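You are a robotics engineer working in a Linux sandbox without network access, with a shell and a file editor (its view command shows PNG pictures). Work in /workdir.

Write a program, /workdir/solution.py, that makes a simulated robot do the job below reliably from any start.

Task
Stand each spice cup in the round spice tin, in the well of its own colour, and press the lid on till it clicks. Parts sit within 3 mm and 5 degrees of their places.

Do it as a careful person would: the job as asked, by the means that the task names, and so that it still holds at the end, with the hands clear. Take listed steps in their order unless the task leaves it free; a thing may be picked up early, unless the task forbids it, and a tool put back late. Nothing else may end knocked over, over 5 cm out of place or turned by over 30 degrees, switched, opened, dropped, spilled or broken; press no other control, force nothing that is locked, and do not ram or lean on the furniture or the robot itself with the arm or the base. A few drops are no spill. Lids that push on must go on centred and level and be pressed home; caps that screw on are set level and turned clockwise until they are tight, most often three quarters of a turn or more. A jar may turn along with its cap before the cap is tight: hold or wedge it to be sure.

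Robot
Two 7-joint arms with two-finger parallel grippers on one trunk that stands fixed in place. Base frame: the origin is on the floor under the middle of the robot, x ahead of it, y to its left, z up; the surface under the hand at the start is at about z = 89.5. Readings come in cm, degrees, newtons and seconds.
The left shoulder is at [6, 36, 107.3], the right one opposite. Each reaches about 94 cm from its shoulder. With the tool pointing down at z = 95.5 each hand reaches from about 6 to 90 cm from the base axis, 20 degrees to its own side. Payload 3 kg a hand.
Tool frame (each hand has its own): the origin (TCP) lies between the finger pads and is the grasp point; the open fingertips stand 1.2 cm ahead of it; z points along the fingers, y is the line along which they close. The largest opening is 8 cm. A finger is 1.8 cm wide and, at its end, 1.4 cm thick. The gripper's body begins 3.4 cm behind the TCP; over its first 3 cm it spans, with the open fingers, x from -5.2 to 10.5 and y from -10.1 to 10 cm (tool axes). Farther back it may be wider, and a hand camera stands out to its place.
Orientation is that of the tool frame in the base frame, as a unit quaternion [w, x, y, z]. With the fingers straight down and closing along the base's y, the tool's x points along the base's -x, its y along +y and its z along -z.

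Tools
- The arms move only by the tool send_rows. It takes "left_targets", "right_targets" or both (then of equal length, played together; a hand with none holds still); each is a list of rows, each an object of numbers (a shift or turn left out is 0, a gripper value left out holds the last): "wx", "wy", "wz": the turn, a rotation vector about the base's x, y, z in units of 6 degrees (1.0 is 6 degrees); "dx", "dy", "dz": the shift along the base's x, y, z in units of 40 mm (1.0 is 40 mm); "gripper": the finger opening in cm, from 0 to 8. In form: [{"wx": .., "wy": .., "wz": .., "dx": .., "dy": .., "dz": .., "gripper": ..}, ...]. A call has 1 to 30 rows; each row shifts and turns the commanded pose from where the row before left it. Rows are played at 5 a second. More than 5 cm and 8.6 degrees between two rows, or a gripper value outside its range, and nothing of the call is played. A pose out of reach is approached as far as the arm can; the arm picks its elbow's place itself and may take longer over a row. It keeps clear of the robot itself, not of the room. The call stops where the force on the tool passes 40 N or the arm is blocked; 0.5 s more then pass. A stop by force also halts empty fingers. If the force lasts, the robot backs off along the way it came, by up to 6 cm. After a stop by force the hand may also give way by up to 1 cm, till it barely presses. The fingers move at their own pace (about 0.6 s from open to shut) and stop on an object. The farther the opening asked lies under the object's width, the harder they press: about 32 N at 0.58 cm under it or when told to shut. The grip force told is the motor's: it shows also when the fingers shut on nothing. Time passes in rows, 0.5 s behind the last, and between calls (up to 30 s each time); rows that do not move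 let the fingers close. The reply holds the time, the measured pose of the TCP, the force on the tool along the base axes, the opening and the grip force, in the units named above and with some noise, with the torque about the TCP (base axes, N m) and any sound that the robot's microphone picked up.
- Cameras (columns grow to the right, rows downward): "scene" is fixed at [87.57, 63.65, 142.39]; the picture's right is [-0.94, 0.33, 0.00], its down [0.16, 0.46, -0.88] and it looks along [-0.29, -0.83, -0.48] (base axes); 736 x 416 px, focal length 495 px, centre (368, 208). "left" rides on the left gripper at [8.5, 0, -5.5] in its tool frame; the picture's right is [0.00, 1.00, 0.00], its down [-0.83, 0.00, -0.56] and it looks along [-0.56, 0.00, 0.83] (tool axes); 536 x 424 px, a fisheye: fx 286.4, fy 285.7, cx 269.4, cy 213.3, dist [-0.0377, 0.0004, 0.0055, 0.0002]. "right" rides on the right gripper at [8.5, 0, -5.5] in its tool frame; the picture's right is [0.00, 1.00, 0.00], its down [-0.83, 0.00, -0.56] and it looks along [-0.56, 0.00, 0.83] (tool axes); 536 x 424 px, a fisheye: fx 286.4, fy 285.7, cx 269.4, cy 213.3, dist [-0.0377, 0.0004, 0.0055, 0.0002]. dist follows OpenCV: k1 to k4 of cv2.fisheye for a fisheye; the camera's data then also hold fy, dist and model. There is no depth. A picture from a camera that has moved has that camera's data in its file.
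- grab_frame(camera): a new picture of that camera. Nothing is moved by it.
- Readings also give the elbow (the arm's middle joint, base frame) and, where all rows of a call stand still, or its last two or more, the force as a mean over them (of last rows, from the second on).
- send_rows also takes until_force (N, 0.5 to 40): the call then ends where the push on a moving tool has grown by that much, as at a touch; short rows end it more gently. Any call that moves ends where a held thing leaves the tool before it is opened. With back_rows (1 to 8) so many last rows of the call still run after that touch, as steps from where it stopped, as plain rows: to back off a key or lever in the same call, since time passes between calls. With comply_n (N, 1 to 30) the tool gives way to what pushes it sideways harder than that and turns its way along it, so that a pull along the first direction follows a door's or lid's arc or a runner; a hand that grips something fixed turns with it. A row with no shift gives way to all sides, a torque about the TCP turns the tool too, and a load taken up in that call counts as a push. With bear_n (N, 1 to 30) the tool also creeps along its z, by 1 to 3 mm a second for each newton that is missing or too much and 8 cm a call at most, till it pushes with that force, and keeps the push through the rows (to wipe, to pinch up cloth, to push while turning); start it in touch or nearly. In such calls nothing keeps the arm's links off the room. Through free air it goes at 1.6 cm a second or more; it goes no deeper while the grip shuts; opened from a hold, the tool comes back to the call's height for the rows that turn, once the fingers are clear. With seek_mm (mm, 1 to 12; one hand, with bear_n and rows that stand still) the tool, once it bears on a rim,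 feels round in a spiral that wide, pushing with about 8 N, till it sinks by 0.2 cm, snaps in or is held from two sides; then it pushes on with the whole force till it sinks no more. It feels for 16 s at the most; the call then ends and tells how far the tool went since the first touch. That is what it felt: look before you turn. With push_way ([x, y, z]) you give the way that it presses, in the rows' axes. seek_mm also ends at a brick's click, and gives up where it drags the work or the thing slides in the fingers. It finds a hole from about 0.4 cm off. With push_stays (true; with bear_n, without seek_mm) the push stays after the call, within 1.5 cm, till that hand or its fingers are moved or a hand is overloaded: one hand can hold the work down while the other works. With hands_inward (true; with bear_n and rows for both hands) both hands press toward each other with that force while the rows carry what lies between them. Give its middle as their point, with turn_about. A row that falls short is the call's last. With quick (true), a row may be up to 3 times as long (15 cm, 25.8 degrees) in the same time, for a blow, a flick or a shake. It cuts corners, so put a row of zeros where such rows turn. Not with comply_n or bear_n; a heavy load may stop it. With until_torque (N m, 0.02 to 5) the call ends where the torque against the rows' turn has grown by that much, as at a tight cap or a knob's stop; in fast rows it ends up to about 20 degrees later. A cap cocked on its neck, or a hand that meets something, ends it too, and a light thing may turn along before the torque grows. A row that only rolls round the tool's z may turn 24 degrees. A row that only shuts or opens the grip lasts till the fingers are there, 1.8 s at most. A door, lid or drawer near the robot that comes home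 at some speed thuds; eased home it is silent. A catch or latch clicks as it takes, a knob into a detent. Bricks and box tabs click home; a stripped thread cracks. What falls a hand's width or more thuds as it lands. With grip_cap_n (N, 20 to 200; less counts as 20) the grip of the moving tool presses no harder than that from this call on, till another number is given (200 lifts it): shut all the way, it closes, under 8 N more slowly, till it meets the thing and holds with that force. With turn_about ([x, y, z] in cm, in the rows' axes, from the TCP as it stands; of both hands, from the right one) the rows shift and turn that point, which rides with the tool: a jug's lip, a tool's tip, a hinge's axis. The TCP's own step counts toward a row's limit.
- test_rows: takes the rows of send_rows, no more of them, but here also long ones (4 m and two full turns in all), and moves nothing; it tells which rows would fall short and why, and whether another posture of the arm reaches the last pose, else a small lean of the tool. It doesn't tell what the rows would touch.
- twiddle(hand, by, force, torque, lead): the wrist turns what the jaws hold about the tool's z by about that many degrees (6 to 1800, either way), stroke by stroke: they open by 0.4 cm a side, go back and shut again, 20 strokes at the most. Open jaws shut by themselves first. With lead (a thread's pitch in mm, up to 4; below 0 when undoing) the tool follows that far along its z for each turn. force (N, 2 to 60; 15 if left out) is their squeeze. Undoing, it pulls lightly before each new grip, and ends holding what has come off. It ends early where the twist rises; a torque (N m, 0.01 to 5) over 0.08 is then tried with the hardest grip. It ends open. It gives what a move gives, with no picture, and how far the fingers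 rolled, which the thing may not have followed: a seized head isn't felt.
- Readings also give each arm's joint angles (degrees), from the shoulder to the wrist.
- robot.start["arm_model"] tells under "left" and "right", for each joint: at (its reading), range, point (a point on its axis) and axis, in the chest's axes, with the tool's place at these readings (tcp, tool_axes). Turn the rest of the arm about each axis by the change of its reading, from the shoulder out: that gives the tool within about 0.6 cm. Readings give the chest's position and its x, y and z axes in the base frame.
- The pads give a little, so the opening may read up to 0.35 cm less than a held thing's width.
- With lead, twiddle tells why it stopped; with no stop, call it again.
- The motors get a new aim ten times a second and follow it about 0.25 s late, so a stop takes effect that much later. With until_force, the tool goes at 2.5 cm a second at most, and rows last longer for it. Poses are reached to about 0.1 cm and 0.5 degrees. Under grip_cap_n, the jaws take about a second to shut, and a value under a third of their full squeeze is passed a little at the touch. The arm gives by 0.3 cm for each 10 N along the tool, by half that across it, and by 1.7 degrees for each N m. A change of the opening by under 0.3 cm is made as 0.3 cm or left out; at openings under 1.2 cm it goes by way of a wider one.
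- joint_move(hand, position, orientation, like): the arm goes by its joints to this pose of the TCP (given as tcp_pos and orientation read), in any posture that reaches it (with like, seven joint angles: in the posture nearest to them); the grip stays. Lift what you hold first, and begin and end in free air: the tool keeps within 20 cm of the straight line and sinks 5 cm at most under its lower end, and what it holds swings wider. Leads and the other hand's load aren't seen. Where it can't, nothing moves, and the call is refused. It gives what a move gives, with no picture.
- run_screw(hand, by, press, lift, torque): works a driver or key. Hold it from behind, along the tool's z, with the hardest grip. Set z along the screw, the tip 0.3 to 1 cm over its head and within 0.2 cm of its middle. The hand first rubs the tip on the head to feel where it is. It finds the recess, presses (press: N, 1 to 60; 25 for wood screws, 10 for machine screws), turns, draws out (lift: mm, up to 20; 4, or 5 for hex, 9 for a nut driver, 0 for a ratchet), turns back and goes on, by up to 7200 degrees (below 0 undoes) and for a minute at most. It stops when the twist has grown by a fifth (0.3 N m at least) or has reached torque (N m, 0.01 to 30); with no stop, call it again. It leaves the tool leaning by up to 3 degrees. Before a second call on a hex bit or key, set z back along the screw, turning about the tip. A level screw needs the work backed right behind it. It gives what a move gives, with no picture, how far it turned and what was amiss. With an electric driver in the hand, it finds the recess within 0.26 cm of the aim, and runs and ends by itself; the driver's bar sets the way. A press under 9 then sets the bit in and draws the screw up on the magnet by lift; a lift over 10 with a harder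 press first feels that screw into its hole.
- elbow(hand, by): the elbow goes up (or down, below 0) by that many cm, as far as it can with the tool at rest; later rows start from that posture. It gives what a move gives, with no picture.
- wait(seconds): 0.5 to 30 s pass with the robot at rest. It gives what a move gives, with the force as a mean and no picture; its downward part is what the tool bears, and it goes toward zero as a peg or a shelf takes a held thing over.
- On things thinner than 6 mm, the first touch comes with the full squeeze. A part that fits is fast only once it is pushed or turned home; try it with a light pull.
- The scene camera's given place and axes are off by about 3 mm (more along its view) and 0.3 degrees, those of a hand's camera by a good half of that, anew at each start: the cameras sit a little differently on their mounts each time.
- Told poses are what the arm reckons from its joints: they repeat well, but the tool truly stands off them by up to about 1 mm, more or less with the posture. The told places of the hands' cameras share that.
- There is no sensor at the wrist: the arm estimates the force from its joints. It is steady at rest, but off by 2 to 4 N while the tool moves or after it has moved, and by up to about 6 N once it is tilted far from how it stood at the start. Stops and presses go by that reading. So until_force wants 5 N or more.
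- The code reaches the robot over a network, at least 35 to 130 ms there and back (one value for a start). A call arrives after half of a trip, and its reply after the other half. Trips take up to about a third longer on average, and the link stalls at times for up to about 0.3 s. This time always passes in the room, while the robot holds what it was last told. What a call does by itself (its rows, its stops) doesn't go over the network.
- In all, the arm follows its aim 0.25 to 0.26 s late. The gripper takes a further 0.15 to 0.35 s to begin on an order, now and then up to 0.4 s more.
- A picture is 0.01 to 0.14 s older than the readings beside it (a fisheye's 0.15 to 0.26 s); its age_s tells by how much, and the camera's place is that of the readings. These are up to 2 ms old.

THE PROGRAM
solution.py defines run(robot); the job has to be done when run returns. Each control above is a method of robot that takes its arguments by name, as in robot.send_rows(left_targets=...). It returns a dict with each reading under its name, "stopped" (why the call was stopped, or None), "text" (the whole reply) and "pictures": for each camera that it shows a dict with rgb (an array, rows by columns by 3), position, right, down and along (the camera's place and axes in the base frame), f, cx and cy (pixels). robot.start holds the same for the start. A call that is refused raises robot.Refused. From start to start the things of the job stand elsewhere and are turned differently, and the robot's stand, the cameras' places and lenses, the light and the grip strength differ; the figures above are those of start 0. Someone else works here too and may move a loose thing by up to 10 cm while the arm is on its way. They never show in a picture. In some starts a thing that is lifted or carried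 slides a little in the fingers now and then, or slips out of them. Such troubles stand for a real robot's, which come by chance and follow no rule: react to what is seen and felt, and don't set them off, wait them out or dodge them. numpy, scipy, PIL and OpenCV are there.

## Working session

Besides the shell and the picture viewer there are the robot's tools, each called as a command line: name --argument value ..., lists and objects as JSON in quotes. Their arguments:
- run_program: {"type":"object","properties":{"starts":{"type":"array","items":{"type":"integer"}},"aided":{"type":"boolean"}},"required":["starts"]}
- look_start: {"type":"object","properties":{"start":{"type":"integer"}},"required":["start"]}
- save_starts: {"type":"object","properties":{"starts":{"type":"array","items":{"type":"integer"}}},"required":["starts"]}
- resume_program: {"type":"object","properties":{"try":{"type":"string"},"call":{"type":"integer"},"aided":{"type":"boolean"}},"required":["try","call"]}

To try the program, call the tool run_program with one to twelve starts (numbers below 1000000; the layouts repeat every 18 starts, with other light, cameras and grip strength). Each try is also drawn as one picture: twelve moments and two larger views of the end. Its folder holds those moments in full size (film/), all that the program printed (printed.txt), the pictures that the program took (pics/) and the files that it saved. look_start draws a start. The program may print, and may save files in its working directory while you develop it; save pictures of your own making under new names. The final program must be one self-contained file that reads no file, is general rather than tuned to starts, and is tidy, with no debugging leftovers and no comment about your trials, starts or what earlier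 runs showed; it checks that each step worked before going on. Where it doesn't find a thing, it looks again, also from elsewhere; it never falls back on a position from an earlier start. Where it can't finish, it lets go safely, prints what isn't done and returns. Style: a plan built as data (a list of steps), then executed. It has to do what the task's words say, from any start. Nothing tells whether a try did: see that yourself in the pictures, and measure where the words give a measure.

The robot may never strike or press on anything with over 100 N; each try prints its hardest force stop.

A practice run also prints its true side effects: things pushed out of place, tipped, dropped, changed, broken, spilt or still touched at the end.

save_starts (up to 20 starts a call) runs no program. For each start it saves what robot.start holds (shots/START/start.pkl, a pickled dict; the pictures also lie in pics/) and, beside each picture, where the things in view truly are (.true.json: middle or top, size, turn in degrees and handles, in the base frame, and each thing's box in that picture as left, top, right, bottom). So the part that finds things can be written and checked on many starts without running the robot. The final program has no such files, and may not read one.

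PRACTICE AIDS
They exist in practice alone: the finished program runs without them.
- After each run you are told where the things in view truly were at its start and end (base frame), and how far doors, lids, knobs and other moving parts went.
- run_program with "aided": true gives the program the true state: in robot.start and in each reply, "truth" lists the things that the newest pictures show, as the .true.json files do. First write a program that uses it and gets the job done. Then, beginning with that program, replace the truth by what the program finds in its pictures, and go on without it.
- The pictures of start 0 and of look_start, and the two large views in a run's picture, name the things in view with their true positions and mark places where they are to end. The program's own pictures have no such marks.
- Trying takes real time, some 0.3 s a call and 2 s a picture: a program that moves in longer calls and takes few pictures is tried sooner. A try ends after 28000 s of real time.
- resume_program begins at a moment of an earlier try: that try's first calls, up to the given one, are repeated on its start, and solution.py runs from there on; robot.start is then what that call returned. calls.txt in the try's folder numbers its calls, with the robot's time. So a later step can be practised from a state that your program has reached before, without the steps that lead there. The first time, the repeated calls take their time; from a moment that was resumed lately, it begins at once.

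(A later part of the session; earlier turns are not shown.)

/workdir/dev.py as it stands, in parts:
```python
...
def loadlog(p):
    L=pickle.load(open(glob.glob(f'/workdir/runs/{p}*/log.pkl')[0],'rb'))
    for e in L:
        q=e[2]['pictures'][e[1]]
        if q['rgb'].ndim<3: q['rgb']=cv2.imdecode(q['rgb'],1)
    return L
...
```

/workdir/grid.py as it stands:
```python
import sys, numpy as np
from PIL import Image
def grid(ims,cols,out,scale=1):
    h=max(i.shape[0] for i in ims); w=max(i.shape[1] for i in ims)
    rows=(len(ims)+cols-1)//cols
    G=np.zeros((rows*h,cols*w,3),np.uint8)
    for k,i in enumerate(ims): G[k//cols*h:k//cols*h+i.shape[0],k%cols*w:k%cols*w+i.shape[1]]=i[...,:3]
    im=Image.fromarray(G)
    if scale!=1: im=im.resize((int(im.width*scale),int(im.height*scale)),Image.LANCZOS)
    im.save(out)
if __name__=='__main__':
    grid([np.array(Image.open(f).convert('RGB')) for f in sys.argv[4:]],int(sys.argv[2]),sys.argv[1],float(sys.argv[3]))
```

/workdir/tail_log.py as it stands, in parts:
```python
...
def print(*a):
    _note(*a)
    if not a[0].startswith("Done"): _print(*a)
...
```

```bash
cd /workdir; for s in 1 2 3 4 5 6 7 8 9 10 11 12; do echo "== $s"; grep -B1 "left the tool; the commanded pose is now the measured one'\]" runs/007_start$s/trace.txt | cut -c1-130 | grep -v "^--"; grep "^Trying" runs/007_start$s/trace.txt | grep -v "left the tool" | cut -c1-120; done; cat runs/007_start8/printed.txt | tail -30 | cut -c1-200
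```

```text
== 1
== 2
== 3
   [137] t=271.4 r n=1 [56.52, 21.79, 94.05] w 1.41 F [-0.3, -0.6, -0.5]  
   [138] t=272.9 r n=9 [56.53, 21.73, 100.29] w 0.0 F [-1.1, -1.6, -1.3]  ['stopped in row 5 (right hand): the held thing left the
Trying to stand the white cup in its well: the cup keeps meeting something above its well.
== 4
Trying to stand the yellow cup in its well: the fingers don't hold the knob.
== 5
Trying to stand the blue cup in its well: the fingers don't hold the knob.
Trying to stand the black cup in its well: the well can't be reached with this grasp.
== 6
   [51] t=118.5 l n=1 [66.82, 13.54, 94.14] w 1.4 F [-1.6, 1.1, 0.7]  
   [52] t=120.1 l n=9 [66.75, 13.53, 100.87] w 0.0 F [-1.8, -0.6, 1.2]  ['stopped in row 6 (left hand): the held thing left the to
   [142] t=282.2 l n=1 [75.87, 25.84, 94.02] w 1.4 F [-1.9, -2.9, 2.3]  
   [143] t=283.5 l n=9 [75.79, 25.87, 99.77] w 0.0 F [-0.4, -2.3, 1.2]  ['stopped in row 5 (left hand): the held thing left the to
== 7
== 8
   [18] t=51.8 r n=1 [57.02, 4.05, 94.05] w 1.4 F [-1.4, -1.7, 0.6]  
   [19] t=53.8 r n=9 [56.94, 4.01, 101.34] w 0.0 F [-0.3, 0.2, -0.6]  ['stopped in row 8 (right hand): the held thing left the too
  held 0.9566271361844697 [-0.03 -0.01 -0.01] [ 0.39  0.34 57.3 ]
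   [52] t=113.7 r n=11 [61.31, -5.4, 101.38] w 0.0 F [0.0, 0.7, -0.4]  ['stopped in row 9 (right hand): the held thing left the to
   [128] t=323.5 r n=6 [61.52, -16.43, 100.82] w 1.37 F [0.3, -1.1, -1.2]  
   [129] t=325.1 r n=13 [61.48, -16.44, 98.92] w 0.0 F [0.2, -0.5, 0.6] {'until_force': 7} ['stopped in row 6 (right hand): the he
  held 0.9326779123455546 [0.06 0.21 0.23] [ 0.06  0.16 57.3 ]
   [186] t=438.9 l n=17 [66.36, 3.68, 101.3] w 0.0 F [0.8, -0.7, 0.9]  ['stopped in row 9 (left hand): the held thing left the too
   [247] t=561.9 r n=1 [64.48, -35.31, 92.85] w 2.74 F [-3.2, -2.1, 2.1]  
   [248] t=563.7 r n=9 [64.48, -35.32, 100.04] w 0.0 F [-1.1, -1.8, 0.0]  ['stopped in row 7 (right hand): the held thing left the
Trying to stand the green cup in its well: the green cup can't be found.
Trying to stand the green cup in its well: no grasp has room enough.
Trying to stand the green cup in its well: no grasp has room enough.
Trying to stand the black cup in its well: the fingers don't hold the knob.
Trying to stand the black cup in its well: no grasp has room enough.
Trying to stand the black cup in its well: no grasp has room enough.
Trying to stand the black cup in its well: no grasp has room enough.
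Trying to stand the yellow cup in its well: the fingers don't hold the knob.
== 9
  held 0.9121487171391225 [ 0.06  0.18 -0.15] [ 0.6   0.46 57.29]
   [86] t=182.9 l n=10 [68.86, 5.04, 101.48] w 0.0 F [1.6, 0.3, -2.2]  ['stopped in row 6 (left hand): the held thing left the too
== 10
   [18] t=52.9 r n=1 [65.16, -10.52, 94.05] w 1.41 F [1.8, 2.4, 0.5]  
   [19] t=54.3 r n=9 [65.12, -10.49, 99.96] w 0.0 F [2.2, 1.7, -0.5]  ['stopped in row 5 (right hand): the held thing left the too
== 11
== 12
Trying to stand the blue cup in its well: the right arm was stopped (stopped in row 8 (right hand): the held thing left the tool; the commanded pose is now the measured one).
Trying to stand the green cup in its well: the right arm was stopped (stopped in row 9 (right hand): the held thing left the tool; the commanded pose is now the measured one).
Trying to stand the green cup in its well: the green cup can't be found.
Trying to stand the green cup in its well: no grasp has room enough.
Trying to stand the green cup in its well: no grasp has room enough.
Trying to stand the black cup in its well: the fingers don't hold the knob.
Trying to stand the black cup in its well: no grasp has room enough.
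Trying to stand the black cup in its well: no grasp has room enough.
Trying to stand the black cup in its well: no grasp has room enough.
Trying to stand the yellow cup in its well: the left arm was stopped (stopped in row 9 (left hand): the held thing left the tool; the commanded pose is now the measured one).
Trying to stand the yellow cup in its well: the fingers don't hold the knob.
Trying to press the lid on: the right arm was stopped (stopped in row 7 (right hand): the held thing left the tool; the commanded pose is now the measured one).
Traceback (most recent call last):
  File "solution.py", line 1265, in run
    try: _run(r)
         ~~~~^^^
  File "solution.py", line 1234, in run
    for step in execute(job, plan):
                ~~~~~~~^^^^^^^^^^^
  File "solution.py", line 1214, in execute
    step.action(job, *step.arguments)
    ~~~~~~~~~~~^^^^^^^^^^^^^^^^^^^^^^
  File "solution.py", line 1159, in close_lid
    transfer = self.room.choose_transfer(self.room.things["lid"])
                                         ~~~~~~~~~~~~~~~~^^^^^^^
KeyError: 'lid'
```

```bash
cd /workdir; grep -h "short " runs/00[67]_start*/trace.txt | grep -v lid | awk '{print $2}' | sort -n | tr '\n' ' '; echo; grep -h -A3 "lid short" runs/00[67]_start*/trace.txt | cut -c1-210; grep -h "seated?" runs/00[67]_start*/trace.txt | awk '{gsub(/[\[\]]/,""); if ($3<0.62 || $6>0.15 || $7>2) print}'; ls runs/007_start1/film
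```

```text
-0.12 -0.09 -0.09 -0.08 -0.08 -0.08 -0.07 -0.07 -0.07 -0.07 -0.07 -0.07 -0.07 -0.06 -0.06 -0.06 -0.06 -0.05 -0.05 -0.05 -0.05 -0.05 -0.04 -0.04 -0.04 -0.04 -0.04 -0.04 -0.04 -0.03 -0.03 -0.03 -0.03 -0.03 -0.03 -0.03 -0.02 -0.02 -0.02 -0.02 -0.01 -0.01 -0.01 -0.01 -0.01 -0.01 -0.01 -0.01 -0.01 -0.01 -0.01 -0.0 -0.0 -0.0 -0.0 0.0 0.0 0.0 0.01 0.01 0.01 0.01 0.01 0.01 0.02 0.02 0.02 0.02 0.03 0.03 0.03 0.04 0.04 0.04 0.06 0.06 0.06 0.06 0.07 0.09 0.1 0.1 0.11 0.12 0.12 0.13 0.39 0.61 0.62 0.63 0.63 0.65 0.66 0.68 0.68 0.69 0.7 0.73 0.74 0.78 0.78 0.8 1.27 1.27 1.31 
  lid short [ 0.01 -0.01  0.18]
   [163] t=336.1 r n=14 [73.84, -26.91, 97.18] w 2.76 F [-6.1, -3.4, 25.2] {'until_force': 30} ['heard: snap']
  lid [ 0.08  0.   -0.16] ['heard: snap']
   [164] t=338.4 r n=1 [73.85, -26.91, 97.18] w 3.75 F [-1.2, -1.0, 0.7]  
--
  lid short [ 0.03 -0.01  0.08]
   [157] t=312.3 r n=14 [61.85, -22.18, 97.14] w 2.73 F [0.7, -0.3, -0.7] {'until_force': 30} ['heard: snap', "stopped in row 14 (right hand): the force on the tool changed by as much as was asked; the commande
  lid [ 0.05 -0.01 -0.05] ['heard: snap']
   [158] t=313.4 r n=1 [61.85, -22.18, 97.12] w 3.75 F [0.8, 0.5, 0.4]  
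--
  lid short [-0.04 -0.01  0.16]
   [182] t=370.2 r n=14 [67.3, -24.48, 96.92] w 2.75 F [-2.8, -0.6, 25.1] {'until_force': 30} ['heard: snap']
  lid [ 0.05 -0.   -0.3 ] ['heard: snap']
   [183] t=372.3 r n=1 [67.32, -24.49, 96.92] w 3.75 F [-0.2, 0.3, 0.8]  
--
  lid short [-0.    0.01  0.14]
   [187] t=377.2 r n=14 [73.18, -10.94, 97.16] w 2.73 F [-5.9, -1.5, 25.4] {'until_force': 30} ['heard: snap']
  lid [-0.01  0.03 -0.03] ['heard: snap']
   [188] t=379.4 r n=1 [73.2, -10.93, 97.15] w 3.74 F [1.4, -0.6, 0.1]  
--
  lid short [-0.02  0.04  0.5 ]
   [158] t=315.1 r n=14 [71.2, -10.53, 97.51] w 2.73 F [-8.5, -2.1, 27.3] {'until_force': 30} ['heard: snap']
  lid [-0.01  0.07  0.34] ['heard: snap']
   [159] t=316.9 r n=1 [71.23, -10.53, 97.51] w 3.74 F [-0.3, 1.6, 0.5]  
--
  lid short [0.   0.04 0.13]
   [155] t=311.8 r n=14 [64.61, -26.0, 97.1] w 2.76 F [-1.1, 0.0, 0.2] {'until_force': 30} ['heard: snap', "stopped in row 14 (right hand): the force on the tool changed by as much as was asked; the commanded p
  lid [ 0.07  0.05 -0.15] ['heard: snap']
   [156] t=312.8 r n=1 [64.52, -25.99, 97.03] w 3.76 F [0.5, 1.0, -1.4]  
--
  lid short [-0.01  0.03  0.11]
   [211] t=416.6 r n=14 [66.23, -15.47, 97.17] w 2.77 F [0.2, -0.2, 0.0] {'until_force': 30} ['heard: snap', "stopped in row 14 (right hand): the force on the tool changed by as much as was asked; the commanded
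  lid [ 0.02  0.07 -0.11] ['heard: snap']
   [212] t=417.7 r n=1 [66.22, -15.46, 97.12] w 3.76 F [-0.5, -0.4, -0.6]  
--
  lid short [-0.04 -0.03  0.14]
   [169] t=339.2 r n=14 [62.32, -21.01, 97.09] w 2.75 F [0.6, -0.4, 0.9] {'until_force': 30} ['heard: snap', "stopped in row 11 (right hand): the force on the tool changed by as much as was asked; the commanded
  lid [-0.02 -0.03 -0.06] ['heard: snap']
   [170] t=340.2 r n=1 [62.3, -21.01, 97.07] w 3.74 F [1.2, -0.4, 0.0]  
--
  lid short [-0.01  0.04  0.11]
   [187] t=366.6 r n=14 [67.79, -9.96, 97.1] w 2.75 F [-7.9, -6.0, 28.3] {'until_force': 30} ['heard: snap']
  lid [-0.    0.07 -0.09] ['heard: snap']
   [188] t=368.9 r n=1 [67.82, -9.95, 97.11] w 3.78 F [1.3, -1.3, 1.3]  
--
  lid short [ 0.   -0.03  0.12]
   [179] t=355.1 r n=14 [65.21, -5.69, 97.15] w 2.76 F [-7.5, -5.2, 27.1] {'until_force': 30} ['heard: snap']
  lid [ 0.04 -0.03 -0.07] ['heard: snap']
   [180] t=357.4 r n=1 [65.22, -5.69, 97.15] w 3.74 F [0.6, -0.2, 0.0]  
--
  lid short [0.   0.03 0.19]
   [159] t=327.4 r n=14 [64.44, -14.35, 97.39] w 2.74 F [-0.4, 1.8, 1.8] {'until_force': 30} ['heard: snap', "stopped in row 13 (right hand): the force on the tool changed by as much as was asked; the commanded
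  lid [0.   0.05 0.05] ['heard: snap']
   [160] t=328.6 r n=1 [64.44, -14.33, 97.29] w 3.74 F [-0.6, 0.4, 1.6]  
--
  lid short [0.02 0.04 0.15]
   [188] t=399.9 r n=14 [76.18, -10.42, 97.09] w 2.73 F [-3.0, -0.9, 25.2] {'until_force': 30} ['heard: snap']
  lid [0.03 0.04 0.03] ['heard: snap']
   [189] t=402.2 r n=1 [76.21, -10.42, 97.09] w 3.73 F [0.3, 0.3, 0.7]  
  seated? black 0.25 -0.07 -0.01 -0.02 1.5
  seated? black 0.16 -0.03 -0.03 -0.05 0.7
  seated? black 0.5 -0.05 -0.05 -0.1  1.7
  seated? black 0.43  0.03 -0.   -0.03 0.9
  seated? black 0.61 -0.05 -0.04 -0.03 2.0
  seated? black 0.42 -0.05  0.03  0.05 1.0
  seated? black 0.46 -0.02 -0.05  0.05 0.9
  seated? black 0.45  0.03 -0.05  0.07 1.2
  seated? black 0.6 -0.07 -0.01  0.04 0.7
  seated? black 0.51 -0.   -0.03 -0.02 1.2
  seated? black 0.47 -0.07  0.    0.05 0.7
  seated? black 0.42 -0.11  0.04  0.04 1.1
  seated? white 0.71 0.1  0.05 0.04 2.8
  seated? black 0.52 -0.   -0.06 -0.02 1.6
  seated? black 0.55 -0.09  0.05  0.05 1.0
  seated? white 0.88  0.01 -0.03  0.05 2.1
  seated? black 0.51 -0.06 -0.01  0.05 0.5
  seated? black 0.49 -0.   -0.05  0.02 1.3
  seated? black 0.59 -0.03 -0.15  0.06 2.2
  seated? black 0.45 -0.01 -0.1  -0.   1.8
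  seated? white 0.81 0.18 0.02 0.02 2.4
00_0s.png
01_20s.png
02_54s.png
03_74s.png
04_90s.png
05_108s.png
06_138s.png
07_164s.png
08_195s.png
09_235s.png
10_282s.png
11_321s.png
```

```bash
cd /workdir; python - <<'E'
from dev import *
L=loadlog('003_start0')
for e in L[::6]:
    t=e[2].get('truth')
    if t: print(e[0],[x for x in t if 'cup' in x['name']][:2])
print([x for x in L[-1][2]['truth']])
print(L[-1][2].keys())
E
cat t_cl.py | head -30; cat show.py
```

```text
tin moving [{'name': 'turmeric cup', 'centre': [71.4, 15.7, 91.9], 'size': [4.7, 4.7, 4.9], 'yaw': 108.0, 'tilt': 0, 'foot_top_z': [89.5, 94.4]}, {'name': 'chilli cup', 'centre': [76.9, -10.3, 91.9], 'size': [4.7, 4.7, 4.9], 'yaw': -35.0, 'tilt': 0, 'foot_top_z': [89.5, 94.4]}]
tin [{'name': 'turmeric cup', 'centre': [71.4, 15.7, 91.9], 'size': [4.7, 4.7, 4.9], 'yaw': 108.0, 'tilt': 0, 'foot_top_z': [89.5, 94.4]}, {'name': 'chilli cup', 'centre': [76.9, -10.3, 91.9], 'size': [4.7, 4.7, 4.9], 'yaw': -35.0, 'tilt': 0, 'foot_top_z': [89.5, 94.4]}]
elachi [{'name': 'turmeric cup', 'centre': [71.4, 15.7, 91.9], 'size': [4.7, 4.7, 4.9], 'yaw': 108.0, 'tilt': 0, 'foot_top_z': [89.5, 94.4]}, {'name': 'chilli cup', 'centre': [76.9, -10.3, 91.9], 'size': [4.7, 4.7, 4.9], 'yaw': -35.0, 'tilt': 0, 'foot_top_z': [89.5, 94.4]}]
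elachi released [{'name': 'turmeric cup', 'centre': [71.4, 15.7, 91.9], 'size': [4.7, 4.7, 4.9], 'yaw': 108.0, 'tilt': 0, 'foot_top_z': [89.5, 94.4]}, {'name': 'chilli cup', 'centre': [76.9, -10.3, 91.9], 'size': [4.7, 4.7, 4.9], 'yaw': -35.0, 'tilt': 0, 'foot_top_z': [89.5, 94.4]}]
jeera lifted [{'name': 'turmeric cup', 'centre': [71.4, 15.7, 91.9], 'size': [4.7, 4.7, 4.9], 'yaw': 108.0, 'tilt': 0, 'foot_top_z': [89.5, 94.4]}, {'name': 'chilli cup', 'centre': [76.9, -10.3, 91.9], 'size': [4.7, 4.7, 4.9], 'yaw': -35.0, 'tilt': 0, 'foot_top_z': [89.5, 94.4]}]
cloves [{'name': 'turmeric cup', 'centre': [71.4, 15.7, 91.9], 'size': [4.7, 4.7, 4.9], 'yaw': 108.0, 'tilt': 0, 'foot_top_z': [89.5, 94.4]}, {'name': 'chilli cup', 'centre': [76.9, -10.3, 91.9], 'size': [4.7, 4.7, 4.9], 'yaw': -35.0, 'tilt': 0, 'foot_top_z': [89.5, 94.4]}]
cloves low [{'name': 'turmeric cup', 'centre': [71.4, 15.7, 91.9], 'size': [4.7, 4.7, 4.9], 'yaw': 108.0, 'tilt': 0, 'foot_top_z': [89.5, 94.4]}, {'name': 'chilli cup', 'centre': [76.9, -10.3, 91.9], 'size': [4.7, 4.7, 4.9], 'yaw': -35.0, 'tilt': 0, 'foot_top_z': [89.5, 94.4]}]
lid [{'name': 'turmeric cup', 'centre': [71.4, 15.7, 91.9], 'size': [4.7, 4.7, 4.9], 'yaw': 108.0, 'tilt': 0, 'foot_top_z': [89.5, 94.4]}, {'name': 'chilli cup', 'centre': [76.9, -10.3, 91.9], 'size': [4.7, 4.7, 4.9], 'yaw': -35.0, 'tilt': 0, 'foot_top_z': [89.5, 94.4]}]
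lid touch [{'name': 'turmeric cup', 'centre': [71.4, 15.7, 91.9], 'size': [4.7, 4.7, 4.9], 'yaw': 108.0, 'tilt': 0, 'foot_top_z': [89.5, 94.4]}, {'name': 'chilli cup', 'centre': [76.9, -10.3, 91.9], 'size': [4.7, 4.7, 4.9], 'yaw': -35.0, 'tilt': 0, 'foot_top_z': [89.5, 94.4]}]
[{'name': 'spice tin', 'centre': [76.2, -32.2, 92.3], 'size': [17.5, 17.5, 5.6], 'yaw': 170.0, 'tilt': 0, 'foot_top_z': [89.5, 95.1]}, {'name': 'turmeric cup', 'centre': [71.4, 15.7, 91.9], 'size': [4.7, 4.7, 4.9], 'yaw': 108.0, 'tilt': 0, 'foot_top_z': [89.5, 94.4]}, {'name': 'chilli cup', 'centre': [76.9, -10.3, 91.9], 'size': [4.7, 4.7, 4.9], 'yaw': -35.0, 'tilt': 0, 'foot_top_z': [89.5, 94.4]}, {'name': 'elachi cup', 'centre': [79.2, -28.3, 92.3], 'size': [4.7, 4.7, 4.9], 'yaw': 157.0, 'tilt': 90, 'foot_top_z': [89.5, 95.0]}, {'name': 'salt cup', 'centre': [75.1, -0.5, 91.9], 'size': [4.7, 4.7, 4.9], 'yaw': 48.0, 'tilt': 0, 'foot_top_z': [89.5, 94.4]}, {'name': 'jeera cup', 'centre': [72.5, -21.4, 91.9], 'size': [4.7, 4.7, 4.9], 'yaw': 122.0, 'tilt': 0, 'foot_top_z': [89.5, 94.4]}, {'name': 'pepper cup', 'centre': [87.3, 12.8, 91.9], 'size': [4.7, 4.7, 4.9], 'yaw': -55.0, 'tilt': 0, 'foot_top_z': [89.5, 94.4]}, {'name': 'cloves cup', 'centre': [71.5, -30.3, 92.3], 'size': [4.7, 4.7, 4.9], 'yaw': -113.0, 'tilt': 90, 'foot_top_z': [89.1, 95.4]}, {'name': 'masala cup', 'centre': [61.0, 10.1, 91.9], 'size': [5.8, 5.8, 4.9], 'yaw': -82.0, 'tilt': 0, 'foot_top_z': [89.5, 94.4]}, {'name': 'spice tin lid', 'centre': [74.0, -27.7, 96.6], 'size': [18.3, 18.3, 4.0], 'yaw': 17.0, 'tilt': 10, 'foot_top_z': [92.7, 100.4]}, {'name': 'water jug', 'centre': [95.0, -19.3, 97.0], 'size': [15.6, 10.7, 15.0], 'yaw': 90.0, 'tilt': 0, 'foot_top_z': [89.5, 104.5], 'handles': [[95.0, -26.3, 97.0]]}, {'name': 'fourth bench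 drawer', 'centre': [77.9, -36.3, 76.2], 'handles': [[54.1, -36.3, 78.8]], 'moves': 'slides', 'axis': [-1.0, 0.0, 0.0], 'now': 0.0, 'shut_open': [0.0, 39.0]}, {'name': 'cup of amasi starter', 'centre': [90.0, -2.0, 92.8], 'size': [6.0, 5.8, 6.5], 'yaw': -90.0, 'tilt': 0, 'foot_top_z': [89.5, 96.0]}, {'name': 'dial', 'centre': [90.0, -54.0, 94.3], 'moves': 'turns', 'axis': [0.0, 0.0, -1.0], 'pivot': [90.0, -54.0, 93.4], 'now': 0.0, 'shut_open': [0.0, 355.0]}, {'name': 'kitchen timer', 'centre': [90.0, -54.0, 91.2], 'size': [6.2, 6.2, 3.4], 'yaw': -90.0, 'tilt': 0, 'foot_top_z': [89.5, 92.9]}, {'name': 'filter tap', 'centre': [106.1, -40.0, 108.7], 'handles': [[105.6, -40.0, 109.7]], 'moves': 'turns', 'axis': [0.0, 1.0, 0.0], 'pivot': [107.0, -40.0, 106.8], 'now': -0.0, 'shut_open': [0.0, 50.0]}]
dict_keys(['stopped', 'text', 'taken', 'truth', 'pictures'])
from dev import *
import os,sys
def truth0(i):
    T={}
    for c in ['scene','left','right']:
        for t in json.load(open(f'shots/{i%18}/pics/000_{c}.true.json'))['things']: T[short(t['name']) or t['name']]=t
    return T
def hmap(cl,things,S=5):
    h=((cl.gaps==0)*np.arange(1,19)).max(2)
    im=cv2.applyColorMap((h*14).astype(np.uint8),cv2.COLORMAP_JET)[...,::-1].copy(); im[h==0]=255; im[~cl.top]//=2
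    im=cv2.resize(im,None,fx=S,fy=S,interpolation=cv2.INTER_NEAREST); o=cl.PLAN[0,0]-.5
    px=lambda p:(int((p[1]-o[1])*S),int((p[0]-o[0])*S))
    for t in things: cv2.circle(im,px(t.pos),int(t.shape.radius*S),(0,0,0),1)
    lab,n=ndimage.label(h>0)
    for k in range(1,n+1): cv2.putText(im,str(h[lab==k].max()),px(cl.PLAN[lab==k].mean(0)),0,.5,(0,0,0),1)
    return im
if __name__=='__main__':
  ims=[]
  for i in (8,11,3,9):
    L=loadlog(f'005_start{i}'); T=truth0(i)
    views=[logview(L[k]) for k in (0,1,3,4,5,7,8)]
    oth=[standing(n,[*T[n]['centre'][:2],BENCH]) for n in ('tin','lid')+CUPS]
    t1=time.time(); cl=Clutter(views,oth); print('%.1f'%(time.time()-t1))
    ims.append(hmap(cl,oth))
  grid(ims,2,'view/cl.png',1)
from dev import *
import sys
L=loadlog(sys.argv[1]); ims=[]
for k in sys.argv[4:]:
    v=logview(L[int(k)]); im=np.clip((v.picture['rgb']/255.)**.7*255,0,255).astype(np.uint8); im=cv2.resize(im,(536,424)) ; cv2.putText(im,k,(5,25),0,.8,(255,255,0),2); ims.append(im)
grid(ims,int(sys.argv[2]),'view/show.png',float(sys.argv[3]))
```

```bash
cd /workdir; python - <<'E'
from dev import *
L=loadlog('003_start0')
for k,e in enumerate(L): print(k,e[0],e[1],end=' | ')
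E
python show.py 003_start0 3 0.75 $(python - <<'E'
from dev import *
L=loadlog('003_start0'); print(*[k for k,e in enumerate(L) if e[1]!='scene'][-9:])
E
)
```

```text
0 tin moving right | 1 tin right | 2 tin right | 3 tin right | 4 tin right | 5 tin right | 6 tin right | 7 tin right | 8 tin right | 9 tin right | 10 elachi right | 11 elachi right | 12 elachi right | 13 elachi gripped right | 14 elachi lifted right | 15 elachi over right | 16 elachi low right | 17 elachi down right | 18 elachi released right | 19 elachi placed right | 20 jeera right | 21 jeera right | 22 jeera right | 23 jeera gripped right | 24 jeera lifted right | 25 jeera over right | 26 jeera low right | 27 jeera down right | 28 jeera released right | 29 jeera placed right | 30 cloves right | 31 cloves right | 32 cloves right | 33 cloves gripped right | 34 cloves lifted right | 35 cloves over right | 36 cloves low right | 37 cloves down right | 38 cloves released right | 39 cloves placed right | 40 lid right | 41 lid right | 42 lid right | 43 lid right | 44 lid gripped right | 45 lid lifted right | 46 lid over right | 47 lid over scene | 48 lid touch right | 49 lid touch scene | 50 lid pressed right | 51 lid pressed scene | 52 lid done right | 53 lid done scene | 
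```

View /workdir/view/show.png

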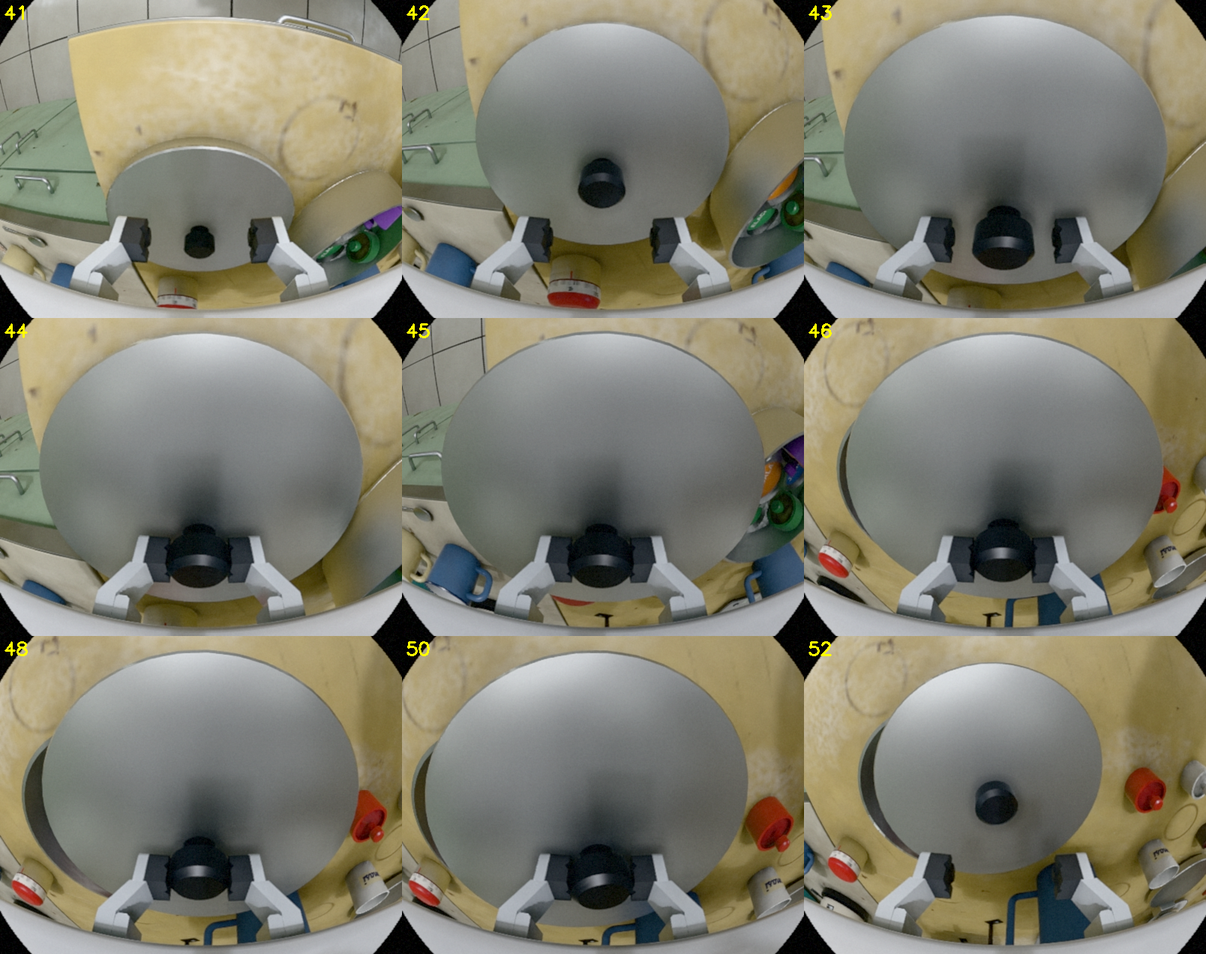

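```bash
cd /workdir; python - <<'E'
from dev import *
L=loadlog('003_start0')
ims=[L[k][2]['pictures']['scene']['rgb'] for k in (47,49)]
grid(ims,1,'view/show2.png',1.0)
E
```

```text
(no output)
```

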